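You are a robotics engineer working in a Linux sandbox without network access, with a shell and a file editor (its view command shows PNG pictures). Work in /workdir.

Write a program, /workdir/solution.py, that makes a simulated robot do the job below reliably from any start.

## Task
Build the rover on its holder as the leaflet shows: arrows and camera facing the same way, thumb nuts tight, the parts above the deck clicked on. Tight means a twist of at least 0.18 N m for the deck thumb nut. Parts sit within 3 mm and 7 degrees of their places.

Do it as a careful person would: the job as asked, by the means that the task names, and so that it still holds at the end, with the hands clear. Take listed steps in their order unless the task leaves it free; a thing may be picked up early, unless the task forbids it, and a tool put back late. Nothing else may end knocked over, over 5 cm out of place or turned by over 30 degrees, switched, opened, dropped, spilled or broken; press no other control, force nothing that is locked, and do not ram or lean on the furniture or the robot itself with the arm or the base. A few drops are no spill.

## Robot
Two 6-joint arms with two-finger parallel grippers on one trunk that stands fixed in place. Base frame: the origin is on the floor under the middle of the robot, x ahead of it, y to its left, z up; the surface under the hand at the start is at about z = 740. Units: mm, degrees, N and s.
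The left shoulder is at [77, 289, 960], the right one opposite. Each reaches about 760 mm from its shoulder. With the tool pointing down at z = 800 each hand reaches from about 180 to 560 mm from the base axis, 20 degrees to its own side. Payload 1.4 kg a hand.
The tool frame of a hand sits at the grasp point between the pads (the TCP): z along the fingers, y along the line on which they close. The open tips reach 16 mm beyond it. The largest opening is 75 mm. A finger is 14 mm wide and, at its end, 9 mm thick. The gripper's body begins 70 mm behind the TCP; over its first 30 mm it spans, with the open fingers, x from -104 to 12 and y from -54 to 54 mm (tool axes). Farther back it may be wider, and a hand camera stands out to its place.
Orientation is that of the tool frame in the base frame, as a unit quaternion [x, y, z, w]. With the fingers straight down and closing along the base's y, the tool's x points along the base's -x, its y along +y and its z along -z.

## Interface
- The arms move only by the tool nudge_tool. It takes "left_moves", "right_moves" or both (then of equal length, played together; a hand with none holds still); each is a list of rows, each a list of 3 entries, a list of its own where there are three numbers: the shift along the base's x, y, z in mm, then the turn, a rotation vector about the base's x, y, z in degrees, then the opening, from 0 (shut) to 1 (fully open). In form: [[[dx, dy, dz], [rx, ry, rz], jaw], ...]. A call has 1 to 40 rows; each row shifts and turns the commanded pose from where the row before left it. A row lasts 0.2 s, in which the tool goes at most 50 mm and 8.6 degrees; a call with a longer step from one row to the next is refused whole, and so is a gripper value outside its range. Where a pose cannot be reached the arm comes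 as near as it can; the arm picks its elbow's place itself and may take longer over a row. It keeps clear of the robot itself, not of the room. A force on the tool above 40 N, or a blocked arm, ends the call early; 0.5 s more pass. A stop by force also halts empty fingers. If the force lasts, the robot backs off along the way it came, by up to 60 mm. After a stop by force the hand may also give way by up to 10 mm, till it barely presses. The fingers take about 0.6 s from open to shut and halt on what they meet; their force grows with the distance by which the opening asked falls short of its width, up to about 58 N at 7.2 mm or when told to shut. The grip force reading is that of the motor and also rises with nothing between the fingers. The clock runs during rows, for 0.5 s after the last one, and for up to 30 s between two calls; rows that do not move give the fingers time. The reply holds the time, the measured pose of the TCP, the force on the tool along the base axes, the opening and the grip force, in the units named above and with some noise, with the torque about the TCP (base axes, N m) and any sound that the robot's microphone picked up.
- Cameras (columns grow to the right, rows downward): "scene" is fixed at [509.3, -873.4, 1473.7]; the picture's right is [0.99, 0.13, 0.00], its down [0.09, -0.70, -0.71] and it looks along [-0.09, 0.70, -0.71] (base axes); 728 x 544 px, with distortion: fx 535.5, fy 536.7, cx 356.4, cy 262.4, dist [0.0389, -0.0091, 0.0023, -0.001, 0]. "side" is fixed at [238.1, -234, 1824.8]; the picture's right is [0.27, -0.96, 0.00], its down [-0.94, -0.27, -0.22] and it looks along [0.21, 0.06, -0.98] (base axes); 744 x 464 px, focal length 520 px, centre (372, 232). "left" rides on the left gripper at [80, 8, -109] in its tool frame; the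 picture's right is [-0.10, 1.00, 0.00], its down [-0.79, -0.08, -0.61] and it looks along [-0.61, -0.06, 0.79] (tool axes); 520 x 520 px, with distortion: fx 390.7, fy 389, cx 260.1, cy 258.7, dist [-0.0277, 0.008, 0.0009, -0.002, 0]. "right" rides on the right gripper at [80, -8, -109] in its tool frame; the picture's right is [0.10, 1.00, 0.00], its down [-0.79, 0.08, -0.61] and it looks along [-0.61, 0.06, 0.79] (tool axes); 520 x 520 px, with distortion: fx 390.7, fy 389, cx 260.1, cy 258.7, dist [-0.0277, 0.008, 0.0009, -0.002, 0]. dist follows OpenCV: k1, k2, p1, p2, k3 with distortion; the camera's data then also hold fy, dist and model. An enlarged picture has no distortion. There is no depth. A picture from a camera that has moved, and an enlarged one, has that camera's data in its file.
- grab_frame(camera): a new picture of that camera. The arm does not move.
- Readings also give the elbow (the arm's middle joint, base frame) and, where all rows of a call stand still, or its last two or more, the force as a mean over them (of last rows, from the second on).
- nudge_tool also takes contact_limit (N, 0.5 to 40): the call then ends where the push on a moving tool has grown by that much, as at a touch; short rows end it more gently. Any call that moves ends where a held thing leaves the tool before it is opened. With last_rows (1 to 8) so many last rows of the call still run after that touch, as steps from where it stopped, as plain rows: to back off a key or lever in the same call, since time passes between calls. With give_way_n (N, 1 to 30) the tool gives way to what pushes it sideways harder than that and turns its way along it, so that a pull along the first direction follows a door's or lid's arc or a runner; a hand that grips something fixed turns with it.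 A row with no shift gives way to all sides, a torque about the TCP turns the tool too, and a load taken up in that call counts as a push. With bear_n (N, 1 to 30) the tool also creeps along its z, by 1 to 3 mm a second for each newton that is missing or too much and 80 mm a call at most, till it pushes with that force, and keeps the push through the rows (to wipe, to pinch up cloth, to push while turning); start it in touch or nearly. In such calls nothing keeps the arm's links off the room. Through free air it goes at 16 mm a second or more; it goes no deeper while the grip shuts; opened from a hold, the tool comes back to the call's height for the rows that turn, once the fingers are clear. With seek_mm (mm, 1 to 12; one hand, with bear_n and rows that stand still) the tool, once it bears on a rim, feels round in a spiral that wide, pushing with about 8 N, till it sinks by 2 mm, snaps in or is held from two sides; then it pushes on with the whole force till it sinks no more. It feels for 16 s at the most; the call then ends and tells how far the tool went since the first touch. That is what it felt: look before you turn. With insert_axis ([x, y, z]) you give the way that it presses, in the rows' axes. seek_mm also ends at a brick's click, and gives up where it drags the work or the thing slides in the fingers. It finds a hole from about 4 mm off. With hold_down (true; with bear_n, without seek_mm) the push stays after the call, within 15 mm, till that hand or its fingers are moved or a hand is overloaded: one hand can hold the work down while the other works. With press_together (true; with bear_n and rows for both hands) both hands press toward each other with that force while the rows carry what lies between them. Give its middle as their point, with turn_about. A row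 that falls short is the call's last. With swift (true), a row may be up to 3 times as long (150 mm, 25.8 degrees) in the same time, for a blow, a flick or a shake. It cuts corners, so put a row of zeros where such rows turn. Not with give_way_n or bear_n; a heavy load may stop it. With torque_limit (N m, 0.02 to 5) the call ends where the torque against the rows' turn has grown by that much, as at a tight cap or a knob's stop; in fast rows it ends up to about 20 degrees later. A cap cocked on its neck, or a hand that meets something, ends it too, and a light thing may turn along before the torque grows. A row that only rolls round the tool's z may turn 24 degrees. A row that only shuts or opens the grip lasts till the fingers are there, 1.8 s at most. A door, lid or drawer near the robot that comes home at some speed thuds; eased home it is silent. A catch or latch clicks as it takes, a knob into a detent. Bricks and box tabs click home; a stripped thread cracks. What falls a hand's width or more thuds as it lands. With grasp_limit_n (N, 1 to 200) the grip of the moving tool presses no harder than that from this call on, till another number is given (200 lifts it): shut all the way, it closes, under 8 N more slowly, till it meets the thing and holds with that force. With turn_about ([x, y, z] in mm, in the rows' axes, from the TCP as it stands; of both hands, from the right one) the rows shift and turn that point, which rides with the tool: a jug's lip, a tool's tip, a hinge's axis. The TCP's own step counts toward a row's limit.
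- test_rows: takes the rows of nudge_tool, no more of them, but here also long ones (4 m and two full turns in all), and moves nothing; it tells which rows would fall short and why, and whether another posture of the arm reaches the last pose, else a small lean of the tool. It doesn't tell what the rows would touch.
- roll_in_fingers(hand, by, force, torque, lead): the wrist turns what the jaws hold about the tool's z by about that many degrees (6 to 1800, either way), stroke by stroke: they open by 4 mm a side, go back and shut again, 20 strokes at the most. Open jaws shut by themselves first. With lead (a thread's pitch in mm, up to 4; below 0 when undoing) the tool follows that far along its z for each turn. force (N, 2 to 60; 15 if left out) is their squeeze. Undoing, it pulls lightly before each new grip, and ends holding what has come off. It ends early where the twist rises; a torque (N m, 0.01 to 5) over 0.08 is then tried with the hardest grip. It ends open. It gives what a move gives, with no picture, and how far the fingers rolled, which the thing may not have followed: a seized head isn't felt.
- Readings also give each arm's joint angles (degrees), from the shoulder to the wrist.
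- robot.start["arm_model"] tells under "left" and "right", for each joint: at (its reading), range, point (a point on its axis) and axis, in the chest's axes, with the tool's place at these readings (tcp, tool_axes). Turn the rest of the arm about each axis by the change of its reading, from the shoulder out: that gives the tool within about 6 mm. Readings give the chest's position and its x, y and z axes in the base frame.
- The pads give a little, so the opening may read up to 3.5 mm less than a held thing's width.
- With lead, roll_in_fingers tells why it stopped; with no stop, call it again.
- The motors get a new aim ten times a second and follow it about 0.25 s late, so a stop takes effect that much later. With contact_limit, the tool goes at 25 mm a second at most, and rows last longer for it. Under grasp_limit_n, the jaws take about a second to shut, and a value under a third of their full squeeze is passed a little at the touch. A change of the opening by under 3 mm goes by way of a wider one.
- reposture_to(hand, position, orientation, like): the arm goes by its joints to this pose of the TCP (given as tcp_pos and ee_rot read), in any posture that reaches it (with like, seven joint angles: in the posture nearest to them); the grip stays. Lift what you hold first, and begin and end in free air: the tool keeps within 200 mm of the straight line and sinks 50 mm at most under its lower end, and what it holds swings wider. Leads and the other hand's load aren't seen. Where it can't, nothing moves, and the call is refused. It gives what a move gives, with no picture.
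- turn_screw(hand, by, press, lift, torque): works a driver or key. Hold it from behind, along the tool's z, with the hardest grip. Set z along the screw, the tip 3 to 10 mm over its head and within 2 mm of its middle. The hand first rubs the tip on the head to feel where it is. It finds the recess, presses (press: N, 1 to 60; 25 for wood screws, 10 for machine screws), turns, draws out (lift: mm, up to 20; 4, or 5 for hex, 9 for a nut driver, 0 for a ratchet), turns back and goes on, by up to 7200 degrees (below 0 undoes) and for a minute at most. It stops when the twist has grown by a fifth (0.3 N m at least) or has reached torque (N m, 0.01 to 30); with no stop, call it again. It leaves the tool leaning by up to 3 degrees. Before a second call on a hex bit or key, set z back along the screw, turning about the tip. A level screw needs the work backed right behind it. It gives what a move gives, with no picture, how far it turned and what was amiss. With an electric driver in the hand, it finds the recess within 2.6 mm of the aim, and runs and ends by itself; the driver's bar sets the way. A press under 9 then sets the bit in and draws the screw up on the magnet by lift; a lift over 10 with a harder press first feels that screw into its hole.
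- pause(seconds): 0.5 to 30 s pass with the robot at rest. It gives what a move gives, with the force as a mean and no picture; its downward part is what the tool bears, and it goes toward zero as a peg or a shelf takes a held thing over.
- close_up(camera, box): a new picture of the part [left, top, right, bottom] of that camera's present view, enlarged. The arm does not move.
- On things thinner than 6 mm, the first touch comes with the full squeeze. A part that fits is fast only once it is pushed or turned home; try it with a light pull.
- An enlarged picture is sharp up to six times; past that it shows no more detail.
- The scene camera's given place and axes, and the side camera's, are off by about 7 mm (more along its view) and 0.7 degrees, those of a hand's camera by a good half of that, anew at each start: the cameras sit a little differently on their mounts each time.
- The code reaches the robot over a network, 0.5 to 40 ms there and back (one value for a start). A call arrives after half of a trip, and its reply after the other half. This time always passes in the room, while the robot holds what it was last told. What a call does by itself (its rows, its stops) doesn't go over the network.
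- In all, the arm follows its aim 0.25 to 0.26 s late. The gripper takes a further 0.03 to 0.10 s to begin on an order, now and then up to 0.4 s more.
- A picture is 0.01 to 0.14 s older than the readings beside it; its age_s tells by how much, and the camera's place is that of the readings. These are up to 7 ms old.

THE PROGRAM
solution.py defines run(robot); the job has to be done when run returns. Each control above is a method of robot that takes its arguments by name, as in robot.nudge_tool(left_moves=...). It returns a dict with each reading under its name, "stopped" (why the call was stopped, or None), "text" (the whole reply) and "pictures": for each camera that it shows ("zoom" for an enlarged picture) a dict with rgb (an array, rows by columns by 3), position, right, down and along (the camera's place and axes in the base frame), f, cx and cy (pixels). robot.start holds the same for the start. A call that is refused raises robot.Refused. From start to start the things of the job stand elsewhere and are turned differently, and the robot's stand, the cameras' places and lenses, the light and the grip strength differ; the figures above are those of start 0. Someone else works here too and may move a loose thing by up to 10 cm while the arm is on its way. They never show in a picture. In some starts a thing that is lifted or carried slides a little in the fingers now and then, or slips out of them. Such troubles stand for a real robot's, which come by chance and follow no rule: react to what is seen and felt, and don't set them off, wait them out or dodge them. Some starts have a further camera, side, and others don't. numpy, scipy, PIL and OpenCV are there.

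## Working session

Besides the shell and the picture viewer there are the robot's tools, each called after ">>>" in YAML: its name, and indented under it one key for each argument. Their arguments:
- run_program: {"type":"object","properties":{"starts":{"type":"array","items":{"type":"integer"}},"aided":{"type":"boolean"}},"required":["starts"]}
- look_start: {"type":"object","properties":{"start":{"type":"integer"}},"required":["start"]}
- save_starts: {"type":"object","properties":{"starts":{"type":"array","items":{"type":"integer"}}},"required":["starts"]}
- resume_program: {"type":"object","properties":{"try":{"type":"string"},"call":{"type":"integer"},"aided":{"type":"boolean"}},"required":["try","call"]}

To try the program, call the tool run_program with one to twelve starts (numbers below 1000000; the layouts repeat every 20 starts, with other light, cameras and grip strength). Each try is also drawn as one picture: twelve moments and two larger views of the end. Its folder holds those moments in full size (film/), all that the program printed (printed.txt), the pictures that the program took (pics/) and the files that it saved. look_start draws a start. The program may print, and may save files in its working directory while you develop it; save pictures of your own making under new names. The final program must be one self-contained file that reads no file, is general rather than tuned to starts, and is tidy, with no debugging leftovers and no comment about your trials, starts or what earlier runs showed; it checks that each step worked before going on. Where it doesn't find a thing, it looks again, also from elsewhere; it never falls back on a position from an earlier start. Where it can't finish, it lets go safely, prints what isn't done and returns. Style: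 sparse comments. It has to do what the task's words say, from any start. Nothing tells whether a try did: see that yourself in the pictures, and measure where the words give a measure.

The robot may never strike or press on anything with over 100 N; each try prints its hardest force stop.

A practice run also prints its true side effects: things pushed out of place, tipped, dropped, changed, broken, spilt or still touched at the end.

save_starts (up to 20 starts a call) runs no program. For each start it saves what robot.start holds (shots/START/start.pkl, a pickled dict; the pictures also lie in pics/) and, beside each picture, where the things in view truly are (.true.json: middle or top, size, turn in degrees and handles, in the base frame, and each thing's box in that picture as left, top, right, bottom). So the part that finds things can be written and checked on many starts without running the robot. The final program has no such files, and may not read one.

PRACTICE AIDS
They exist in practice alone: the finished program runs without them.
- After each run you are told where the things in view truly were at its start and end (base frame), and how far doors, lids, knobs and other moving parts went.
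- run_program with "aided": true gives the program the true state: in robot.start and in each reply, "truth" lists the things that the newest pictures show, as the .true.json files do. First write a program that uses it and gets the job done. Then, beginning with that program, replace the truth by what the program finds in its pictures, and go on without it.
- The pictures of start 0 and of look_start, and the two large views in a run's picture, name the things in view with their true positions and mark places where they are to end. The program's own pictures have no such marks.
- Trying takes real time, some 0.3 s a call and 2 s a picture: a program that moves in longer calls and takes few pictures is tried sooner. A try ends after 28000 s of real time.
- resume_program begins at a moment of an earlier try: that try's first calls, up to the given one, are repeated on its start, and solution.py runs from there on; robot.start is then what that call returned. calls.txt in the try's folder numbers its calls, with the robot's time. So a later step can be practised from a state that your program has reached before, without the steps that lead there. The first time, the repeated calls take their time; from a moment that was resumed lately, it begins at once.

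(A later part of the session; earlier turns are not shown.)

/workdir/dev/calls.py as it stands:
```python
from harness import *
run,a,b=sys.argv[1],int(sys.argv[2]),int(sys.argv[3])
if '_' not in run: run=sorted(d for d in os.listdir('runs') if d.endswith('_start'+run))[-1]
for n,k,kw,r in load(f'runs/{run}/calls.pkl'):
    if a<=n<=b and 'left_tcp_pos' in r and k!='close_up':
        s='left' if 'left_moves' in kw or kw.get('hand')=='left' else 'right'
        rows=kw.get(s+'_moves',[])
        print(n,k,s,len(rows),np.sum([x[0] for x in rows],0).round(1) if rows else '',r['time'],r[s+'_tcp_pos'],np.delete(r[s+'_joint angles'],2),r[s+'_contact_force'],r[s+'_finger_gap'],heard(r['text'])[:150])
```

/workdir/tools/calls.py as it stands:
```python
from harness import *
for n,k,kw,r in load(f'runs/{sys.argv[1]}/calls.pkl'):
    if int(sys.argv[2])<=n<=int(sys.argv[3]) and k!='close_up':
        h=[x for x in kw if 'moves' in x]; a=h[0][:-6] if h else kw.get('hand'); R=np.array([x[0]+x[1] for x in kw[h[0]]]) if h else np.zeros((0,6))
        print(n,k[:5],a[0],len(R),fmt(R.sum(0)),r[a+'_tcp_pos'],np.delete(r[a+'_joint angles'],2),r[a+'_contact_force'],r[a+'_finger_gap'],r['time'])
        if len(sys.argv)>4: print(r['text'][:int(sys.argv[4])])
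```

```bash
cd /workdir; awk '$1+0>=735 && $1+0<=850' runs/040_start193/say.txt | cut -c1-200 | head -90; ./py dev/calls.py 193 785 815 | cut -c1-260
```

```text
735 == mast [670.9 -583.3 789.0] right seat None 5.28 59.06 60.00 1622.10 False
738 refit mast [-1.8 1.4 0.7 -0.4 0.1 3.1] 0.87 0.99 0.36
740 at grasp [13.4 -0.1 10.2 0.5 0.6 0.4] 0.85 0.93 0.58
742 at grasp [-0.3 2.7 3.3 0.2 1.0 0.3] 0.79 0.80 -0.08
744 at grasp [3.0 2.2 1.2 -0.1 0.4 0.2] 0.84 0.85 0.01
746 at grasp [-1.6 -1.0 -0.3 0.4 0.2 0.3] 0.80 0.80 -0.53
748 closed -1.00
751 hold [-1.4 0.2 0.0 -0.1 0.2 -0.4] 0.83 0.76 0.98
752    at [8.2 1.4 2.1 -0.6 -2.1 0.5]
755 == mast [536.2 -326.6 787.6] right seat 0 0.03 0.00 0.00 1654.80 False
757 refit mast [-3.5 -0.6 0.3 -0.7 -0.1 0.6] 0.77 0.99 1.00
759 at grasp [-1.3 -1.6 17.0 0.2 0.2 0.1] 0.83 0.97 -0.14
761 at grasp [-1.4 -1.9 -1.4 -0.0 0.3 -0.2] 0.76 0.94 -0.03
763 closed -1.10
767 hold [-1.6 -0.0 -1.8 0.1 0.3 0.1] 0.67 0.90 0.91
767 base [0.5 -0.7 2.1 0.0 -0.0 -0.5] 0.89 0.67
768    at [-1.3 0.9 20.8 0.0 -0.2 0.1]
768 gauge 1.94 [0.1 -0.4 -0.9]
769    at [2.3 1.7 39.5 -0.2 0.3 -0.1]
770    at [-2.0 -1.7 22.9 -0.3 -0.3 -0.0]
771    rub [-1.5 -1.0 22.6] [-0.9 0.0 22.9]
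772    rub [0.7 0.3 15.3] [1.4 0.0 22.9]
773    at [-0.6 0.7 1.5 0.3 0.1 0.0]
774 nudge_tool TEXT heard: snap
776 hold [-1.3 -0.0 -2.1 0.0 0.4 0.0] 0.72 0.90 0.91
776 base [0.9 -0.3 0.9 0.1 -0.1 -0.6] 0.91 0.63
776 seated [-0.1 -0.7 -0.4 -0.6 -0.2 0.1]
779 == camera [576.5 -462.3 763.2] right seat 0 1.29 22.64 22.50 1704.50 False
782 refit camera [-0.3 -0.1 1.3 1.9 -0.6 -2.6] 0.81 0.99 1.00
784 at grasp [5.6 0.4 16.9 0.2 0.4 -1.4] 0.73 0.99 1.25
786 at grasp [-2.0 1.1 -0.3 0.1 0.2 -0.8] 0.74 0.99 1.25
788 at grasp [-0.4 3.0 0.7 -0.2 0.1 -0.3] 0.73 0.99 0.87
790 at grasp [1.6 0.5 1.8 0.0 0.3 0.1] 0.73 0.99 0.55
792 closed 1.00
795 hold [1.5 0.6 1.9 0.7 0.3 0.4] 0.77 0.99 0.98
795 base [-2.0 -1.8 -0.6 -0.0 -0.2 0.2] 0.82 0.98
796    at [0.3 -1.0 11.0 1.0 0.4 -0.1]
796 gauge -2.33 [-0.1 0.7 -0.7]
797    at [1.1 1.7 24.1 0.3 -0.3 0.1]
798    at [0.3 0.6 3.6 0.3 -0.0 0.5]
799 nudge_tool TEXT heard: snap
799    at [0.1 0.3 -0.7 0.3 -0.1 0.2]
802 hold [1.6 0.6 1.7 0.9 0.4 0.5] 0.77 0.99 0.98
802 base [-2.0 -2.2 -1.0 -0.0 -0.1 0.3] 0.95 0.88
802 seated [1.7 0.4 0.8 0.3 -0.4 0.1]
803 nudge_tool TEXT heard: pop
805 == camera [439.7 -146.4 923.2] right seat 0 0.44 15.00 15.00 1744.70 True
808 base [-1.7 -0.3 1.7 0.0 0.0 -0.6] 0.68 0.46
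808 refit camera [-0.5 -0.8 -4.3 1.3 -24.0 -177.8] 0.79 0.98 1.00
808 == camera [445.8 -145.3 918.0] right seat None 1.16 14.63 30.00 1749.90 False
810 base [-0.6 0.1 1.9 0.0 -0.1 -0.6] 0.69 0.47
810 refit camera [0.1 0.0 -0.2 -0.0 -0.2 0.8] 0.77 0.98 1.00
812 base [-0.6 0.3 -0.7 -0.1 0.1 -0.6] 0.73 0.53
812 at grasp [4.5 0.7 15.4 0.3 1.2 -0.3] 0.70 0.96 0.00
814 at grasp [-0.0 1.1 1.2 0.5 0.9 0.3] 0.70 0.96 0.00
815 nudge_tool TEXT stopped in row 1 (right hand): the held thing left the tool; the commanded pose is now the measured one
817 closed -0.70
820 hold [-0.2 -0.1 0.6 -0.3 1.3 0.6] 0.80 0.99 0.96
821    at [-6.2 -2.3 77.1 -1.7 -0.3 -3.4]
824 == camera [497.8 -330.3 763.0] right seat 0 0.33 15.00 15.00 1778.50 False
826 refit camera [-2.3 3.6 -1.1 0.1 -2.0 176.0] 0.34 0.82 1.00
826 search 0.53 0.86 1.00
826 LOST camera [497.8 -330.3 763.0]
828 base [-0.8 0.6 1.1 0.0 -0.2 -0.6] 0.82 0.72
828 base [0.0 -0.0 0.1 0.1 0.0 -0.5] 0.82 0.72
831 hunt camera
831 noticed camera [487.9 -412.3 751.2] [0.0 1.0 0.0] 0.63 0.81
831 == camera [482.9 -434.7 751.1] right seat None 4.05 51.63 37.50 1793.60 False
833 refit camera [-3.4 7.2 -9.7 3.9 1.0 0.0] 0.70 0.99 1.00
835 at grasp [11.7 0.0 9.7 -0.6 0.4 0.4] 0.65 0.96 0.75
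837 at grasp [-2.2 -1.0 0.1 -0.4 2.4 0.1] 0.79 0.92 2.31
839 at grasp [-1.0 0.5 1.5 -0.1 1.1 -0.5] 0.61 0.95 2.05
841 closed -1.10
844 hold [-1.1 0.1 1.8 0.1 0.9 -0.3] 0.65 0.98 0.96
845    at [38.5 1.8 82.1 -13.4 6.9 -3.9]
848 == camera [518.5 -422.2 763.0] right seat 0 0.33 15.00 15.00 1830.40 False
785 nudge_tool right 8 [ -1.2  -2.2 -18.7] 1716.0 [571.2, -446.7, 774.9] [-15.7  61.2  58.9  41.1  86.2 -19.1] [-1.4, 0.6, 1.0] 40.9 
787 nudge_tool right 4 [3.8 1.6 7. ] 1717.4 [573.4, -446.1, 776.5] [-15.3  61.9  57.1  42.4  86.9 -19.6] [-5.3, 0.8, 0.8] 40.9 
789 nudge_tool right 4 [ 5.4  3.3 12. ] 1718.9 [575.2, -443.2, 778.8] [-15.   61.8  56.7  42.7  86.8 -19.6] [-4.1, 0.6, -0.6] 40.9 
791 nudge_tool right 1 [0. 0. 0.] 1720.0 [575.3, -443.1, 778.9] [-15.   61.8  56.7  42.7  86.7 -19.6] [-2.8, 1.0, -0.7] 25.8 
792 nudge_tool right 1 [0. 0. 0.] 1720.8 [575.4, -443.1, 779.0] [-15.   61.8  56.7  42.7  86.7 -19.6] [-2.6, 1.0, -0.3] 24.9 
793 nudge_tool right 6 [ 6.2 -5.9 62.7] 1722.5 [575.2, -444.4, 818.4] [-15.1  59.3  52.5  49.4  86.8 -19.6] [0.1, -0.3, -2.0] 24.8 
794 nudge_tool right 25 [-132.7  315.4  137. ] 1728.3 [452.3, -134.4, 970.8] [ 20.9  33.1  62.8  77.8  71.2 -69.3] [4.5, 1.3, 1.8] 24.8 
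796 nudge_tool right 11 [ -7.1   3.9 -31.2] 1731.3 [444.2, -131.6, 949.2] [ 21.6  30.   72.6  70.2  71.1 -69.2] [1.8, -0.1, 2.8] 24.8 
797 nudge_tool right 6 [ 4.4 -7.7 12.7] 1733.0 [446.1, -132.6, 964.2] [ 21.6  31.9  66.1  75.9  71.6 -69.3] [-4.9, -1.5, -1.5] 24.8 
798 nudge_tool right 9 [  3.   -0.2 -29.2] 1735.4 [450.7, -133.0, 943.1] [ 21.3  32.6  69.9  71.6  71.3 -70.1] [0.4, 0.5, 1.6] 24.8 
799 nudge_tool right 5 [-1.9  3.  -4.3] 1737.0 [450.7, -132.7, 938.9] [ 21.2  32.6  70.8  70.6  71.2 -69.8] [0.6, -0.9, 4.8] 24.8 heard: snap
800 nudge_tool right 6 [-2.6 -4.2  0.9] 1738.7 [450.2, -132.2, 938.9] [ 21.4  32.5  71.   70.5  71.3 -69.8] [1.8, 0.5, 7.6] 24.8 
801 nudge_tool right 6 [ -6.7  -2.6 -31.8] 1740.5 [449.9, -132.2, 937.7] [ 21.4  32.6  71.   70.5  71.4 -69.9] [0.3, -0.4, 15.7] 24.8 
803 nudge_tool right 2 [11.4  5.7 43.7] 1741.6 [450.4, -132.5, 939.4] [ 21.4  32.5  70.8  70.7  71.5 -69.9] [-3.0, -1.2, -1.6] 24.8 heard: pop
804 nudge_tool right 1 [0. 0. 0.] 1742.5 [450.5, -132.4, 939.7] [ 21.4  32.5  70.8  70.7  71.5 -69.8] [-3.1, -1.6, -1.9] 40.9 
805 nudge_tool right 8 [ 1.2 -0.4 33.8] 1744.7 [450.3, -133.4, 976.5] [ 21.3  33.7  60.5  80.2  71.5 -69.9] [-2.8, -0.2, -0.9] 40.9 
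806 reposture_to right 0  1745.5 [450.4, -133.3, 976.5] [ 21.3  33.7  60.5  80.2  71.5 -69.9] [-3.1, -1.2, -0.5] 40.9 
807 nudge_tool right 19 [ 6.   4.2 17.9] 1749.9 [451.6, -131.8, 995.7] [24.2 34.6 54.9 78.2 98.3 22.3] [-4.4, -1.9, -1.5] 60.9 
809 nudge_tool right 7 [-3.9 -2.3 -3. ] 1752.9 [453.4, -131.5, 993.3] [24.5 35.8 53.5 78.9 98.8 21.6] [-4.1, -1.8, -3.1] 60.9 
811 nudge_tool right 9 [  0.3  -0.2 -27.4] 1756.2 [452.9, -130.3, 952.9] [24.4 33.4 66.7 67.8 98.2 21.1] [4.4, 1.0, 1.4] 50.6 
813 nudge_tool right 7 [ -0.8  -0.2 -16. ] 1758.4 [451.4, -130.6, 938.9] [24.5 34.5 68.  66.7 98.2 21.1] [2.8, 1.7, 0.4] 50.6 
815 nudge_tool right 1 [0. 0. 0.] 1760.0 [451.4, -130.7, 938.7] [24.4 34.6 67.9 66.7 98.2 21. ] [0.3, 0.4, -0.6] 34.0 stopped in row 1 (right hand): the held thing left the tool; the commanded pose is now the measured one
```

```bash
cd /workdir; cat src/40_arm.py src/55_steps.py
```

```text
# ---------------------------------------------------------------- the arms

LOWER = np.array([-148, -88, 24, -88, 2, -118.0])
UPPER = np.array([173, 118, 175, 88, 178, 118.0])
STIFFNESS = np.array([80, 80, 80, 10, 10, 10]) * DEG
FASTEST = np.array([40, 35, 40, 45, 45, 60.0])
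LAG = np.array([0.06, 0.06, 0.06, 0.16, 0.16, 0.16])
ROW = 0.2
SPAN = 75.0
FOCAL = 390.0
NO_LOAD = (0.0, np.zeros(3))
TIP = np.array([44.0, 0.0, 166.25])


def chain(side, q):
    """A point on each joint's axis, the axes, and the tool's pose, for joint angles q."""
    q = np.moveaxis(np.asarray(q, float), -1, 0)
    turn = spin(2, side * q[0])
    base = np.broadcast_to([60.0, -300.0 * side, 960.0], turn.shape[:-1])
    shoulder = base + 20 * turn[..., 0]
    elbow = shoulder + 264 * (turn @ spin(1, q[1]))[..., 2]
    wrist = elbow + turn @ spin(1, q[1] + q[2]) @ np.array([-60.0, 0.0, 245.0])
    pitch = turn @ spin(1, q[1] + q[2] + q[3])
    hand = wrist + 74 * pitch[..., 2]
    R = pitch @ spin(0, side * (q[4] - 90)) @ spin(2, side * q[5])
    axes = [side * turn[..., 2]] + [turn[..., 1]] * 3 + [side * pitch[..., 0], side * R[..., 2]]
    return np.stack([base, shoulder, elbow, wrist, hand, hand], -2), np.stack(axes, -2), pose(hand + R @ TIP, R)


def solve(side, T):
    """Joint angles for the tool's pose; the elbow is left straight where it is out of reach."""
    R = T[..., :3, :3]
    x, y, z = np.moveaxis(T[..., :3, 3] - R @ TIP - [60.0, -300.0 * side, 960.0], -1, 0)
    turn = np.arctan2(y, x) / DEG
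    M = spin(2, -turn) @ R
    pitch = wrap(np.arctan2(M[..., 0, 2], M[..., 2, 2]) / DEG - 140) + 140
    M = spin(1, -pitch) @ M
    swing = np.arctan2(-M[..., 1, 2], M[..., 2, 2]) / DEG
    roll = np.arctan2(-M[..., 0, 1], M[..., 0, 0]) / DEG
    r, z = np.hypot(x, y) - 20 - 74 * np.sin(pitch * DEG), z - 74 * np.cos(pitch * DEG)
    upper, fore = 264.0, np.hypot(60, 245)
    bend = np.arccos(np.clip((r * r + z * z - upper ** 2 - fore ** 2) / (2 * upper * fore), -1, 1))
    lift = (np.arctan2(r, z) - np.arctan2(fore * np.sin(bend), upper + fore * np.cos(bend))) / DEG
    elbow = (bend + np.arctan2(60, 245)) / DEG
    return np.stack([side * turn, lift, elbow, pitch - lift - elbow, 90 + side * swing, side * roll], -1)


def leeway(q):
    """Degrees left to the nearest joint's end."""
    return np.minimum(q - LOWER - [0, 0, 1, 0, 0, 0], UPPER - q).min(-1)


def joint_torques(side, q, force, point):
    """Torques in N m that make up a force at a point of the hand."""
    points, axes, _ = chain(side, q)
    return np.sum(axes * np.cross(np.asarray(point)[..., None, :] - points, force), -1) / 1000


def own_weight(side, q):
    points, axes, T = chain(side, q)
    middles = [(points[..., 1, :] + points[..., 2, :]) / 2, (points[..., 2, :] + points[..., 3, :]) / 2,
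               points[..., 3, :], points[..., 4, :], points[..., 4, :] + 70 * T[..., :3, 2]]
    return sum(np.sum(axes * np.cross(middle[..., None, :] - points, -UP), -1) * (np.arange(6) <= k + 1) * mass / 102
               for k, (middle, mass) in enumerate(zip(middles, (1.4, 1.0, 0.45, 0.35, 0.9))))


def friction(side, q):
    """Degrees by which each joint trails its aim; that grows with the joint's load."""
    return [0.33, 0.45, 0.35, 0.5, 0.63, 0.57] + np.abs(own_weight(side, q)) * [0, 0.085, 0.09, 0.3, 0.3, 0]


def camera_pose(picture):
    U, _, V = np.linalg.svd(np.c_[picture['right'], picture['down'], picture['along']])
    return pose(picture['position'], U @ V)


class Errors:
    """How an arm differs from its readings: its stand, its joints' zeros, their flex and slack, its fingers' place."""
    SPREAD = np.r_[20, 20, 10, 1, 1, 3, 0.01, [1.5] * 2, [3] * 3, 0.001, [0.1] * 2, [0.7] * 2, 0.1,
                   [0.06] * 6, [2] * 3, [0.3] * 3]
    USUAL = np.r_[[0] * 12, 0, 0.1, 0.1, 0.7, 0.3, 0, [-0.1] * 6, [0] * 6]

    def __init__(self, values=USUAL):
        self.values = values
        self.zero, self.flex, self.slack = values[6:24].reshape(3, 6)
        self.stand, self.tip = twist_pose(values[:6]), twist_pose(values[24:])


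class Arm:
    """One arm, driven by its joints, with each aim set ahead by what friction and damping hold back."""

    def __init__(self, robot, name):
        self.robot, self.name, self.side = robot, name, 1 if name == 'right' else -1
        self.home = pose([60, -300 * self.side, 960])
        self.errors, self.drift, self.jaw, self.load, self.sound = Errors(), np.zeros(3), SPAN, NO_LOAD, None
        self.read(robot.start)
        self.aim, self.rows = self.q.copy(), 0
        self.mount = inv(chain(self.side, self.q)[2]) @ camera_pose(robot.start['pictures'][name])
        self.camera, self.wood = self.mount, None

    def read(self, reply):
        p = reply[self.name + '_tcp_pos']
        turned = solve(self.side, pose(p, Rotation.from_quat(reply[self.name + '_ee_rot']).as_matrix()))
        joints = np.delete(reply[self.name + '_joint angles'], 2)
        self.q = solve(self.side, pose(p, chain(self.side, (turned + joints) / 2)[2][:3, :3]))
        self.overstretched = joints[2] < 18
        self.gap, self.stopped, self.text = reply[self.name + '_finger_gap'], reply.get('stopped'), reply.get('text', '')
        self.force, self.torque = np.array([reply[self.name + '_contact_force'], reply[self.name + '_wrist_torque']])
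        self.listen(self.text)

    def listen(self, text):
        """A part snaps as it clicks on, and pops as it comes off again."""
        for sound in re.findall('snap|pop', ' '.join(re.findall('heard.*', text))):
            self.sound = sound

    @property
    def clicked(self):
        return self.sound == 'snap'

    def sag(self, q):
        """What must be added to the aims to bear the arm and its load: a weight at a point in the tool's frame."""
        weight, point = self.load
        T = chain(self.side, q)[2]
        torque = joint_torques(self.side, q, weight * UP, T[..., :3, 3] + T[..., :3, :3] @ point)
        return torque / STIFFNESS - 0.02 * own_weight(self.side, q)

    def strain(self):
        return np.clip((self.aim - self.q - self.sag(self.q)) / friction(self.side, self.q), -1, 1)

    def offsets(self, q, strain, errors):
        return errors.zero + errors.flex * own_weight(self.side, q) + errors.slack * strain

    def tool_at(self, q, strain=0.0, errors=None):
        errors = errors or self.errors
        T = chain(self.side, q + self.offsets(q, strain, errors))[2]
        return shifted(self.home, self.drift) @ errors.stand @ inv(self.home) @ T @ errors.tip

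    def rough_joints(self, T):
        back = self.home @ inv(shifted(self.home, self.drift) @ self.errors.stand)
        return solve(self.side, back @ T @ inv(self.errors.tip)) - self.errors.zero

    def joints_for(self, T, strain=0.0):
        q = self.rough_joints(T)
        true = q + self.errors.zero
        return true - self.offsets(true - self.offsets(q, strain, self.errors), strain, self.errors)

    def nearest_joints(self, tools, strain=0.0, margin=(2.5, 9.5, 2.5)):
        """Joint angles for tool poses; where a joint would come too near its end, the tool leans in or out instead."""
        across = unit(np.cross(tools[:, :3, 3] - self.home[:3, 3], UP))
        leans = np.r_[0, np.outer(np.arange(1, 50), [1, -1]).ravel()]
        turns = Rotation.from_rotvec((leans[:, None, None] * DEG * across).reshape(-1, 3)).as_matrix()
        q = self.joints_for(pose(tools[:, :3, 3], turns.reshape(len(leans), -1, 3, 3) @ tools[:, :3, :3]), strain)
        spare = (np.minimum(q - LOWER, UPPER - q)[..., 1:4] - margin).min(-1)
        best = np.argmax(np.minimum(spare, 0) - 0.01 * np.abs(leans)[:, None], 0)
        return np.clip(q[best, np.arange(len(tools))], LOWER + 1, UPPER - 1)

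    @property
    def tool(self):
        return self.tool_at(self.q, self.strain())

    def synchronise(self, q=None):
        """Give the arm an aim outright, so that it is known again; tells whether the arm took it."""
        if q is None:
            self.aim = self.q.copy()
            q = self.q + self.sag(self.q) + self.overstretched * np.array([0, -18, 28, -12, 0, 0])
        q = np.clip(q, LOWER + 0.3, UPPER - 0.3)
        T = chain(self.side, q)[2]
        try:
            self.read(self.robot.reposture_to(hand=self.name, position=T[:3, 3].tolist(), like=np.insert(q, 2, 0).tolist(),
                                              orientation=Rotation.from_matrix(T[:3, :3]).as_quat().tolist()))
        except self.robot.Refused:
            say('refused reposture')
            return False
        self.aim, self.rows = q, 0
        return True

    def refresh(self, rows=100):
        """The sum of many rows drifts, and a stop of either arm resets both: give the aim outright now and then."""
        if self.rows >= rows:
            self.synchronise(self.aim)

    def send(self, aims, **options):
        """Play joint aims, one for each row, split where a row would be too long; tells whether all were played."""
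        path = [self.aim]
        for aim in np.clip(aims, LOWER + 0.3, UPPER - 0.3):
            step = pose_twist(inv(chain(self.side, path[-1])[2]) @ chain(self.side, aim)[2])
            path += list(np.linspace(path[-1], aim, 2 + int(max(norm(step[:3]) / 47, norm(step[3:]) / 8.2)))[1:])
        T = chain(self.side, path)[2]
        shifts = np.diff(T[:, :3, 3], axis=0)
        turns = Rotation.from_matrix(T[1:, :3, :3] @ T[:-1, :3, :3].transpose(0, 2, 1)).as_rotvec() / DEG
        rows = [[s, t, self.jaw / SPAN] for s, t in zip(shifts.tolist(), turns.tolist())]
        for first in range(0, len(rows), 40):
            self.read(self.robot.nudge_tool(**{self.name + '_moves': rows[first:first + 40]}, **options))
            self.aim = path[min(first + 40, len(rows))]
            self.rows += len(rows[first:first + 40])
            if self.stopped or self.overstretched or 'short by' in self.text:
                stopped = self.stopped or 'out of reach'
                self.synchronise()
                self.stopped = stopped
                return False
        return True

    def follow(self, path, hold=2, extra=0.0, **options):
        """Run through joint angles, one for each row; extra are torques to be added."""
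        path = np.vstack([self.q, path])
        steps = np.diff(path, axis=0)
        ways = np.sign(steps) * (np.abs(path - self.q).max(0) > 0.1)
        for k in range(1, len(ways)):
            ways[k] = np.where(np.abs(steps[k]) < 0.01, ways[k - 1], ways[k])
        lead = friction(self.side, path[1:])
        if np.abs(path - self.q).max() < 3:
            lead = np.clip((self.aim - self.q - self.sag(self.q)) * ways, lead, 1.4 * lead)
        aims = path[1:] + self.sag(path[1:]) + lead * ways + extra / STIFFNESS
        aims[:-1] += (steps[1:] + steps[:-1]) / 2 * LAG / ROW
        return self.send(np.vstack([aims] + [aims[-1]] * hold), **options)

    def paced(self, route, speed):
        """One set of joint angles for each row along a route, easing in and out; speed is in mm a second."""
        route = np.vstack([np.linspace(a, b, 9)[:-1] for a, b in zip([self.q, *route], route)] + [route[-1]])
        T = chain(self.side, route)[2]
        steps = pose_twist(inv(T[:-1]) @ T[1:])
        seconds = np.r_[0, np.cumsum(np.max([norm(steps[:, :3]) / speed, norm(steps[:, 3:]) / min(38, speed / 2.5),
                                             np.max(np.abs(np.diff(route, axis=0)) / FASTEST, 1)], 0))]
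        rise, fall = 1 + speed // 90, min(speed / 16, 4)
        k = np.arange(int(seconds[-1] / ROW + (rise + fall) / 2) + 1) + 0.5
        rate = np.minimum(np.minimum((k + 0.3) / rise, k[::-1] / fall), 1)
        at = np.cumsum(rate) / rate.sum() * seconds[-1]
        return np.stack([np.interp(at, seconds, joint) for joint in route.T], 1)

    def go(self, route, speed=180.0, hold=2, **options):
        return self.follow(self.paced(np.atleast_2d(route), speed), hold, **options)

    def glide(self, targets, speed=70.0, hold=2, point=None):
        """Move the tool along straight lines through the poses; for a point's sake, the wrist does the finest turn."""
        tools = [self.tool]
        for T in targets:
            start, twist = tools[-1], pose_twist(inv(tools[-1]) @ T)
            tools += list(start @ twist_pose(np.linspace(0, 1, 2 + int(norm(twist[:3]) / 12))[1:, None] * twist))
        q = self.joints_for(np.array(tools), self.strain())
        steps = np.diff(q, axis=0)
        strain = np.where(np.abs(steps) > 0.1, np.sign(steps), self.strain())
        q = self.nearest_joints(np.array(tools[1:]), strain, 1.5)
        if point is not None and np.abs(q[:, 0] - self.q[0]).max() < 0.3:
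            points, axes, _ = chain(self.side, q[-1])
            J = np.vstack([np.cross(axes, point - points).T * DEG, axes.T]) * np.c_[[3, 3, 3, 1, 1, 3]]
            q += np.outer(self.q[0] - q[:, 0], np.r_[1, np.linalg.lstsq(J[:, 1:], -J[:, 0], rcond=None)[0]])
        return self.go(np.clip(q, LOWER, UPPER), speed, hold)

    def held_off(self, T):
        """Tells whether something kept the tool from a pose; a stretched arm misses by too much to tell."""
        return bool(self.stopped) or self.q[2] > 48 and norm(self.tool[:3, 3] - T[:3, 3]) > 7.5

    def pushing(self, force, point, q):
        """The aims that make a force at a point of the hand, with the joints at q."""
        ways = np.sign(self.joints_for(shifted(self.tool, 3 * unit(force))) - self.joints_for(self.tool))
        return q + self.sag(q) + friction(self.side, q) * ways + joint_torques(self.side, q, force, point) / STIFFNESS

    def push(self, force, point, q=None, rows=4, hold=2):
        aim = self.pushing(force, point, self.q if q is None else q)
        return self.send(np.vstack([np.linspace(self.aim, aim, rows + 1)[1:]] + [aim] * hold))

    def rub(self, tools, point, force, grip=0.4):
        """Slide through the poses, one for each row, pressing a point of the hand down."""
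        q = self.nearest_joints(tools, self.strain(), 1.5)
        along = unit(np.gradient(tools[:, :3, 3], axis=0))
        return self.follow(q, 1, joint_torques(self.side, q, force * (grip * along - UP)[:, None], point))

    def relax(self):
        return self.send(np.linspace(self.aim, self.q + self.sag(self.q), 3)[1:])

    def set_jaw(self, *widths):
        for width in widths:
            self.jaw = float(np.clip(width, 0, SPAN))
            self.send([self.aim])

    def snap(self, point=None, radius=None):
        """A picture, enlarged round a point if one is given, taken once the arm is still."""
        box = [0, 0, 520, 520]
        if point is not None:
            x, y, z = apply(inv(self.tool @ self.camera), point)
            half = np.clip(FOCAL * radius / max(z, 1), 44, 260)
            middle = np.clip(np.array([x, y]) * FOCAL / max(z, 1) + 260, half, 520 - half)
            box = np.r_[middle - half, middle + half].round().astype(int).tolist()
        for _ in range(3):
            reply = self.robot.close_up(camera=self.name, box=box)
            self.listen(reply['text'])
            picture = reply['pictures']['zoom']
            if norm(picture['position'] - (chain(self.side, self.q)[2] @ self.mount)[:3, 3]) < 2.8:
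                break
            say('moving', picture['position'] - (chain(self.side, self.q)[2] @ self.mount)[:3, 3])
            self.read(self.robot.pause(seconds=0.5))
        return picture

    def vantages(self, point, distance, slants=(10, 25, 40), rolls=(-40, 0, 40), rise=10):
        """Joint angles from which the camera sees a point just beyond the fingertips."""
        way, slant, roll = (g.ravel() for g in np.meshgrid(np.arange(0, 360, 20.0), slants, rolls))
        sight = spin(2, way) @ spin(1, -slant) @ np.array([[0, 1, 0], [1, 0, 0], [0, 0, -1.0]]) @ spin(2, roll)
        q = self.joints_for(pose(point - distance * sight[..., 2], sight @ spin(0, -rise)) @ inv(self.camera))
        return q[leeway(q) > 3]

    def calibrate(self, sightings):
        """Fit the errors to sightings: (q, strain, a thing's pose from the camera, its true pose)."""
        q, strain, seen, true = (np.array(column) for column in zip(*sightings))

        def misfit(values):
            off = pose_twist(inv(true) @ self.tool_at(q, strain, Errors(values)) @ self.camera @ seen)
            return np.r_[(off / [0.5, 0.5, 0.6, 0.25, 0.25, 0.15]).ravel(), (values - Errors.USUAL) / Errors.SPREAD]

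        result = least_squares(misfit, self.errors.values, x_scale=Errors.SPREAD, loss='soft_l1', f_scale=2.0, max_nfev=12)
        self.errors = Errors(result.x)
        return result.fun[:6 * len(q)].reshape(-1, 6)


# ---------------------------------------------------------------- the leaflet's steps

class Step:
    """Where the parts of a kind sit on their base, how deep they go in, and how far they have sunk once they are surely in."""

    def __init__(self, kind, base, seats, depth, drop=3.5, **limits):
        self.kind, self.base, self.seats, self.depth, self.entered = kind, base, seats, depth, depth - drop
        self.hover, self.limits = depth + 22, {'steepest': 50, 'ease': 32, 'care': 1.4, **limits}
        self.gauged = kind not in (BATTERY, DRIVE, DECK)

    def site(self, world, thing, T, **options):
        return Site(world, thing, T, [(self.depth + 12) * UP], **self.limits, **options)


STEPS = [
    Step(BATTERY, CHASSIS, [flat(0, -3.9, 0)], 8),
    Step(DRIVE, CHASSIS, [flat(0, 0, 0, 120 * k) @ flat(0, 72.2, 0) for k in range(3)], 7.6),
    Step(SPACER, CHASSIS, [pose(at) for at in STUDS], STUD_TOP, ease=21),
    Step(DECK, CHASSIS, [flat(0, 0, DECK_TOP)], 13.3, 4.8, ease=20),
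    Step(NUT, DECK, [pose(at) for at in STUDS], 9.3, 2, ease=22, least_bend=SUPPLE, turning=True),
    Step(BUTTON, DECK, [flat(*BUTTON_PEG, 0)], 10, 5.5, ease=22, least_bend=SUPPLE, turning=True),
    Step(BOARD, DECK, [flat(0, 52, 4)], 7),
    Step(MAST, DECK, [flat(*MAST_PEG, 0)], 23),
    Step(CAMERA, MAST, [flat(0, 0, 86.2)], 9),
]


def choose(world, arms, step, things, seats, rover):
    """The next Move toward filling one of the seats, and the seat's number if it ends there."""
    starts = {thing: Site(world, thing, thing.T, way_out(world, thing)) for thing in things}
    ends = {(thing, k): step.site(world, thing, T) for thing in things for k, T in seats.items()}
    best, limit = (None, None), np.inf
    for (thing, k), end in ends.items():
        move = best_move(arms, starts[thing], end, limit)
        if move:
            best, limit = (move, k), move.cost
    for thing in sorted(things, key=lambda t: min(starts[t].effort(arm).min() for arm in arms)):
        if limit < 2.2:
            break
        k = min(seats, key=lambda k: min(ends[thing, k].effort(arm).min() for arm in arms))
        move = staged_move(world, arms, thing, starts[thing], ends[thing, k], rover)
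        if move and move.cost + 0.6 < limit:
            return move, None
    return best


def half_done(world, arms, step, things, seats):
    """A Move for a part that already lies on one of the seats, and that seat's number."""
    for thing, (k, seat) in itertools.product(things, seats.items()):
        offs = pose_twist(inv(seat) @ thing.T @ step.kind.twins)
        if np.any((norm(offs[:, :2]) < 6) & (offs[:, 2] > -6) & (offs[:, 2] < step.depth + 6) & (norm(offs[:, 3:]) < 15)):
            return best_move(arms, step.site(world, thing, thing.T), step.site(world, thing, seat)), k
    return None, None
```

```bash
cd /workdir; ls runs/040_start193/views | sort -n | awk '$1+0>=776 && $1+0<=830' | tr '\n' ' '; S=390 ./py tools/zs.py 193:782:0 193:795:0 193:802:0 193:808:0 193:808:1 193:810:1 193:814:0 193:820:0; cat src/45_world.py
```

```text
776.pkl 782.pkl 784.pkl 786.pkl 788.pkl 790.pkl 795.pkl 802.pkl 808.pkl 810.pkl 812.pkl 814.pkl 820.pkl 826.pkl 828.pkl # ---------------------------------------------------------------- the world

CHEST = np.array([[x, y, z] for x, z in ((184, 795), (184, 815), (182, 836), (172, 854), (130, 858), (90, 858), (50, 858))
                  for y in range(-450, 451, 12)], float)


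class Thing:
    def __init__(self, kind, T):
        self.kind, self.shape, self.T = kind, kind.shape, T
        self.loose = kind in PINCHES
        self.failures, self.misses = [], 0

    def fail(self, tool):
        """Note a pose of the tool at which taking it failed."""
        self.failures.append(tool)
        self.misses += 1

    @property
    def middle(self):
        return apply(self.T, self.shape.centre)


class World:
    """The things found so far, the points on the furniture, and a map of the table."""

    def __init__(self):
        self.things, self.furniture, self.doubts = [], CHEST, []
        self.fixtures = np.zeros(GRID.shape[:2], bool)
        self.open_table = np.zeros(GRID.shape[:2])

    def add(self, kind, fit):
        self.things.append(Thing(kind, fit.T))
        return self.things[-1]

    def changed(self, without, extra):
        """A copy with some things taken away and others added."""
        world = copy.copy(self)
        world.things = [t for t in self.things if t not in without] + extra
        return world

    def near(self, point, reach, without=()):
        return [t for t in self.things if t not in without and norm(t.middle - point) < reach + t.shape.radius]

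    def bodies(self, point=np.zeros(3), reach=np.inf, without=()):
        return [(t.shape, t.T) for t in self.near(point, reach, without)]

    def points(self, point, reach, spacing, without=()):
        X = np.vstack([self.furniture] + [apply(T, shape.cloud(spacing)) for shape, T in self.bodies(point, reach, without)])
        return X[norm(X - point) < reach]

    def chart(self, views):
        """Take the table's extent and the large things on it from the views; those rise toward their far side."""
        table = Map(views, self.bodies())
        self.fixtures = table.fixtures()
        points = [CHEST] + [ring(76, TABLE + z, t.T[:2, 3], 90) for t in self.things if t.kind is CHASSIS for z in (3, 10)]
        for patch in regions(self.fixtures, 2000):
            xy = GRID[::4, ::4][patch[::4, ::4]]
            tops = np.minimum(70 + 1.73 * (norm(xy) - norm(xy).min()), 260)
            rim = ~(cv2.erode(patch.astype(np.uint8), disc(14)) > 0)[::4, ::4][patch[::4, ::4]]
            points += [np.c_[xy, TABLE + tops], np.c_[xy, TABLE + tops / 2][rim], np.c_[xy, TABLE + 8 + 0 * tops][rim]]
        self.furniture = np.vstack(points)
        aloof = np.all([norm(GRID - t.T[:2, 3]) > 175 for t in self.things if t.kind in (CHASSIS, DECK)], 0)
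        self.open_table = CELL * distance_transform_edt(table.table & ~self.fixtures & ~(table.gaps() & aloof))

    def find_plate(self, views, kind):
        height = CHASSIS_TOP if kind is CHASSIS else TABLE + PLATE
        for place in Map(views, self.bodies(), height).plates(kind.colour):
            for view in best_views(views, np.r_[place, height], 90)[:2]:
                fit = search(view, kind, place, 25, self.bodies())
                if fit.found > 0.4 and fit.match > 0.75:
                    return self.add(kind, fit)
        return None

    def find_rest(self, views):
        """The wooden bar: its line comes from its edges, its place along that from its colour."""
        table = Map(views, self.bodies(), TABLE + 16)
        strips = cv2.morphologyEx(np.uint8(table.share['beech'] > 0.3), cv2.MORPH_CLOSE, disc(9))
        for strip in regions(strips * (self.open_table > 20), 1500)[:1]:
            place = GRID[strip].mean(0)
            fits = [search(view, REST, place, 35, self.bodies()) for view in best_views(views, np.r_[place, TABLE], 70)[:3]]
            if fits:
                poses = max(fits, key=lambda fit: fit.found * fit.seen).T @ pose(np.outer(np.arange(-90, 91, 3), X_AXIS))
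                top = [[x, y, 20] for x in range(-114, 115, 3) for y in (-10, 0, 10)]
                beech = on_map(np.where(table.count > 0, table.share['beech'] - 0.25 * table.share['wood'], 0), apply(poses, top))
                self.things.append(Thing(REST, poses[np.argmax(beech.sum(1))]))

    def parts(self):
        return [(t.shape, t.T) for t in self.things if t.kind is not REST]

    def loose(self, kind):
        return [t for t in self.things if t.kind is kind and t.loose]

    def refit(self, view, thing, span):
        """Correct a thing's pose if the view shows it within span mm of where it was; gives the Fit."""
        others = self.bodies(thing.middle, 110, [thing])
        fit = settle(view, thing.kind, slide(view, thing.shape, [grounded(thing.kind, thing.T)], span, others)[0], others)
        if thing.kind in (CAMERA, DECK) and thing.loose:
            fit = right_way_round(view, thing.kind, fit, others)
        say('refit', thing.kind.name, pose_twist(inv(thing.T) @ fit.T), fit.found, fit.match, fit.seen, view=view, item=(thing.shape, fit.T))
        if confirming(fit):
            thing.T = fit.T
        return fit

    def review(self, view, things, fallen=()):
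        """Correct the things that the view shows, add new ones, and forget those whose place is bare or taken by another."""
        unsure = {}
        for thing in things:
            if view.inside(view.project(thing.middle), 10) and not confirming(self.refit(view, thing, 10)) and thing.loose:
                fit = Fit(view, thing.shape, thing.T, self.bodies(thing.middle, 110, [thing]))
                if fit.seen > 0.6 and thing.kind is not DECK or fit.seen > 0.3 and fit.wooden > 0.8:
                    unsure[thing] = fit
        self.things = [t for t in self.things if t not in unsure]
        self.notice([view], fallen)
        for thing, fit in unsure.items():
            if fit.wooden < 0.7 and not any(norm(t.middle - thing.middle) < 22 for t in self.things):
                self.things.append(thing)
            else:
                say('gone', thing.kind.name, thing.middle)

    def notice(self, views, fallen=()):
        """Add the parts that the views show in unexplained places; what stays unexplained becomes a doubt."""
        doubts = []
        for _ in range(2):
            earlier, doubts = doubts, []
            table = Map(views, self.parts(), TABLE + 12)
            for spot in table.spots(self.open_table > 12):
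                if any(norm(spot[0] - other[0]) < 3 for other in earlier) or not self.identify(views, *spot, fallen):
                    doubts.append(spot)
        self.doubts = [spot for spot in self.doubts if not on_map(table.count, spot[0])] + doubts

    def notice_aloft(self, view, kind, plate):
        """Add a part of this kind that has fallen on a plate of the rover."""
        top = plate.T[2, 3]
        others = [(t.shape, t.T) for t in self.things if t.middle[2] > top and t is not plate]
        share = Map([view], others, top + 10).share[kind.colour]
        for patch in regions((share > 0.5) & (norm(GRID - plate.T[:2, 3]) < 125), 70)[:4]:
            place, span = GRID[patch].mean(0), 12 + kind.shape.radius / 2
            fits = [search(view, kind, place, span, others, True, top + lift) for lift in (2, 22)]
            fit = max(fits, key=lambda f: f.score)
            say('aloft', kind.name, fit.T[:3, 3], fit.T[2, :3], fit.found, fit.match, fit.seen, view=view, item=(kind.shape, fit.T))
            middle = apply(fit.T, kind.shape.centre)
            clear = convincing(fit) and fit.found > (0.8 if kind is NUT else 0.66) and angle(view.T[:3, 3] - middle, UP) < 45
            if clear and norm(middle[:2] - plate.T[:2, 3]) < 125 and not self.occupied(middle, [plate]):
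                return self.add(kind, fit)
        return None

    def occupied(self, point, without=()):
        return any(t.shape.gap(apply(inv(t.T), [point]))[0] < 3 for t in self.near(point, 5, without) if t.kind is not REST)

    def identify(self, views, place, area, colours, fallen):
        point = np.r_[place, TABLE + 12]
        near = self.bodies(point, 110, [t for t in self.things if t.kind is REST])
        if self.occupied(point):
            return False
        kinds = [kind for kind in KIT if colours[kind.colour] + colours['red'] * (kind is BUTTON) > 0.12
                 and area > 0.15 * kind.shape.radius ** 2]
        for view in best_views(views, point, 30, near)[:1] if kinds else ():
            fits = {kind: search(view, kind, place, 12 + np.sqrt(area) / 2, near, kind in fallen) for kind in kinds}
            kind = max(fits, key=lambda k: gain(fits[k]))
            unlikely = kind is NUT and abs(fits[kind].T[2, 2]) < 0.7 and fits[kind].found < 0.8
            if convincing(fits[kind]) and not unlikely and not self.occupied(apply(fits[kind].T, kind.shape.centre)):
                say('noticed', kind.name, fits[kind].T[:3, 3], fits[kind].T[2, :3], fits[kind].found, fits[kind].match, view=view, item=(kind.shape, fits[kind].T))
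                return self.add(kind, fits[kind])
        return False

Traceback (most recent call last):
  File "/workdir/tools/zs.py", line 18, in <module>
    ims.append(crop(run,w[1],int(w[2]) if len(w)>2 and w[2]!='p' else None,px,w[-1]=='p')); lab.append(a)
               ~~~~^^^^^^^^^^^^^^^^^^^^^^^^^^^^^^^^^^^^^^^^^^^^^^^^^^^^^^^^^^^^^^^^^^^^^^
  File "/workdir/tools/zs.py", line 5, in crop
    v,items=getview(run,n); its=[i for _,i in items if i]; its=its if k is None else [its[k]]
                                                                                      ~~~^^^
IndexError: list index out of range
```

View /workdir/v/a.png

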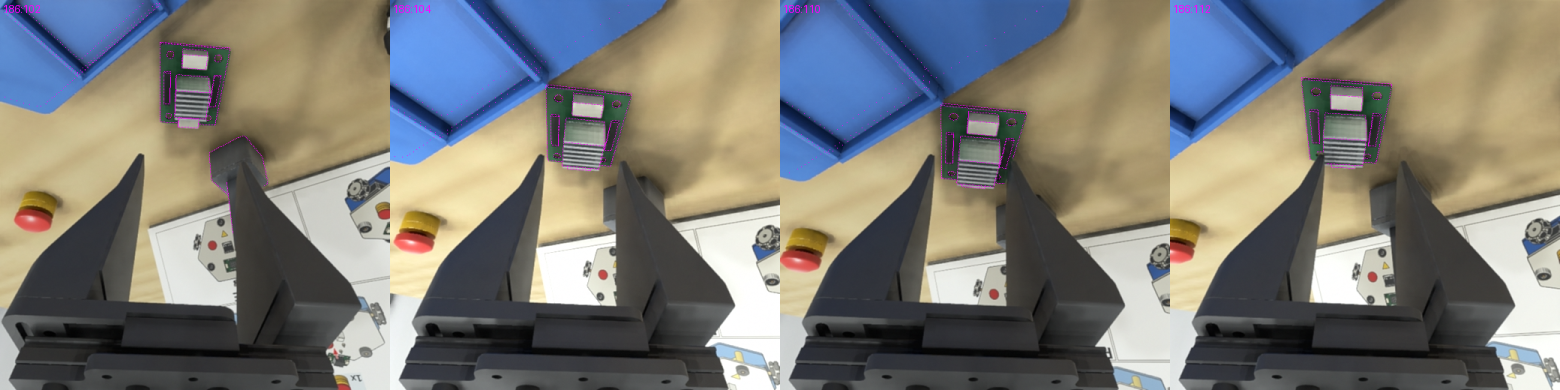

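```bash
cd /workdir; S=390 ./py tools/zs.py 193:782:0 193:795:0 193:802:0 193:808:1 193:810:1 193:814:0 193:820:0 193:826:0; cat src/30_fit.py | sed -n 150,256p
```

```text
def find_edges(view, uv, normal, colours, reach):
    """The offset along each normal to the likeliest edge within reach, and how clear that edge is."""
    step = max(0.5, reach / 12)
    blur = 0.8 if step < 1.2 else 1.6
    s = np.arange(-int((reach + 2) / step), int((reach + 2) / step) + 1) * step
    line = uv[:, None] + s[:, None] * normal[:, None]
    side = normal[:, None, ::-1] * [1, -1]
    tones = view.tones(blur)
    g = norm(sum(look_up(tones, line + k * side + normal[:, None] * blur) -
                 look_up(tones, line + k * side - normal[:, None] * blur) for k in (-2, 0, 2)) / 3)
    peak = np.zeros_like(g, bool)
    peak[:, 1:-1] = (g[:, 1:-1] >= g[:, :-2]) & (g[:, 1:-1] > g[:, 2:])
    within = pick_pixels(view, view.shares(), colours[:, None], line - 2 * normal[:, None])
    clear = g * g / (g * g + 0.012) * peak * view.inside(line, 1) * (0.3 + 0.7 * within)
    best = np.argmax(clear * np.sqrt(g) * np.exp(-(s / reach) ** 2), 1).clip(1, len(s) - 2)
    a, b, c = (g[np.arange(len(g)), best + k] for k in (-1, 0, 1))
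    fine = np.clip((a - c) / np.minimum(2 * (a - 2 * b + c), -1e-6), -0.5, 0.5)
    return s[best] + fine * step, clear[np.arange(len(g)), best]


def pixel_slopes(view, T, X, normal):
    """How the points move along their normals as the pose twists (in its own axes)."""
    M = inv(view.T) @ T
    C = apply(M, X)
    n = normal * view.f
    d = (np.c_[n, -np.sum(n * C[:, :2], 1) / C[:, 2]] / C[:, 2:]) @ M[:3, :3]
    return np.c_[d, np.cross(X, d) * DEG]


def information(T, shift, turn, axes=np.eye(3), about=(0, 0, 0)):
    """Prior on a twist of T, from the spreads of its shift (of the point about) and its turn along the given axes."""
    R = axes.T @ T[:3, :3]
    A = np.block([[R, R @ np.cross(np.asarray(about, float), np.eye(3)) * DEG], [np.zeros((3, 3)), R]])
    A = A / np.r_[np.broadcast_to(shift, 3), np.broadcast_to(turn, 3)][:, None]
    return A.T @ A


class Fit:
    """A fitted pose, and the shares of its edges found, its colours matched and its faces seen."""

    def __init__(self, view, shape, T, blockers=(), found=0.0):
        self.T, self.found = T, found
        X, colours, area = face_points(view, shape, T)
        uv = view.project(X)
        shown = area * (view.inside(uv) & ~view.hidden(X, blockers))
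        self.area = shown.sum()
        self.seen = self.area / max(area.sum(), 1)
        self.match = shown @ pick_pixels(view, view.shares(), colours, uv) / max(self.area, 1)
        self.wooden = shown @ pick_pixels(view, view.shares(), 0, uv) / max(self.area, 1)
        self.score = self.found * self.match


def refine(view, shape, T, prior, centre=None, blockers=(), reaches=(8, 5, 4, 3, 2.5), count=300):
    """Pull the shape's edges onto those in the view; prior is the information on a twist away from centre."""
    centre = T if centre is None else centre
    for reach in reaches:
        X, uv, normal, colours = edge_points(view, shape, T, count, blockers)
        if len(X) < 8:
            return Fit(view, shape, T, blockers)
        offset, clear = find_edges(view, uv, normal, colours, reach)
        J = pixel_slopes(view, T, X, normal)
        away, step = pose_twist(inv(centre) @ T), np.zeros(6)
        for width in np.array([1, 0.6, 0.4, 0.3]) * reach + 0.3:
            w = clear * min(1, 40 / len(X)) / (1 + ((offset - J @ step) / width) ** 2) ** 2 / (0.4 + 0.08 * reach) ** 2
            step = np.linalg.solve(J.T @ (J * w[:, None]) + prior, J.T @ (w * offset) - prior @ away)
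        T = T @ twist_pose(step)
    near = np.abs(offset - J @ step) < np.clip(0.4 * view.scale(T[:3, 3]), 1.0, 2.0)
    return Fit(view, shape, T, blockers, np.mean(np.minimum(2 * clear, 1) * near))


def slide(view, shape, poses, span, taken=(), level=True):
    """Shift each pose by up to span mm to where colours and edges suit best; gives the poses, the best first."""
    scale = view.scale(apply(poses[0], shape.centre))
    step = int(np.clip(max(span * scale / 16, shape.radius * scale / 50), 1, 8))
    n = max(1, int(span * scale / step))
    g = np.arange(-n, n + 1) * step
    blank = view.cover(view.blockers + list(taken))[::step, ::step]

    def windows(maps, unknown):
        maps = np.pad(np.where(blank, np.float32(unknown), maps[:, ::step, ::step]),
                      [(0, 0)] + [(2 * n + 1, 2 * n + 1)] * 2, constant_values=unknown)
        return np.lib.stride_tricks.sliding_window_view(maps, (2 * n + 1,) * 2, (1, 2))

    def gather(maps, which, uv, weights):
        u, v = np.clip(np.round(uv / step).astype(int) + n + 1, 0, np.array(maps.shape[2:0:-1]) - 1).T
        return np.einsum('i,ijk->jk', (weights / weights.sum()).astype(np.float32), maps[which, v, u])

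    shares, edges = windows(view.shares(), 0.45), windows(view.contrast(min(2 * step, 8)), 0.1)
    bare = View(dict(rgb=view.rgb, f=view.f[0], fy=view.f[1], cx=view.c[0] + 0.5, cy=view.c[1] + 0.5), view.T, view.wood)
    results = []
    for T in poses:
        X, colours, area = face_points(view, shape, T, 7)
        _, uv, normal, _ = edge_points(bare, shape, T, 100, margin=-span * scale)
        if len(uv) < 8 or not len(X):
            continue
        which = np.round(np.arctan2(normal[:, 1], normal[:, 0]) * 8 / np.pi).astype(int) % 8
        score = gather(edges, which, uv, np.ones(len(uv))) + gather(shares, colours, view.project(X), area)
        score *= 1 - 0.03 * (g[:, None] ** 2 + g ** 2) / (span * scale) ** 2
        j, i = np.unravel_index(np.argmax(score), score.shape)
        middle = apply(T, shape.centre)
        across = view.T[:3, :3] @ [g[i], g[j], 0] / view.scale(middle)
        moved = view.at_height(view.project(middle + across), middle[2]) - middle if level else across
        results.append((score[j, i], shifted(T, moved)))
    return [T for _, T in sorted(results, key=lambda r: -r[0])] or list(poses)

Traceback (most recent call last):
  File "/workdir/tools/zs.py", line 18, in <module>
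    ims.append(crop(run,w[1],int(w[2]) if len(w)>2 and w[2]!='p' else None,px,w[-1]=='p')); lab.append(a)
               ~~~~^^^^^^^^^^^^^^^^^^^^^^^^^^^^^^^^^^^^^^^^^^^^^^^^^^^^^^^^^^^^^^^^^^^^^^
  File "/workdir/tools/zs.py", line 5, in crop
    v,items=getview(run,n); its=[i for _,i in items if i]; its=its if k is None else [its[k]]
                                                                                      ~~~^^^
IndexError: list index out of range
```

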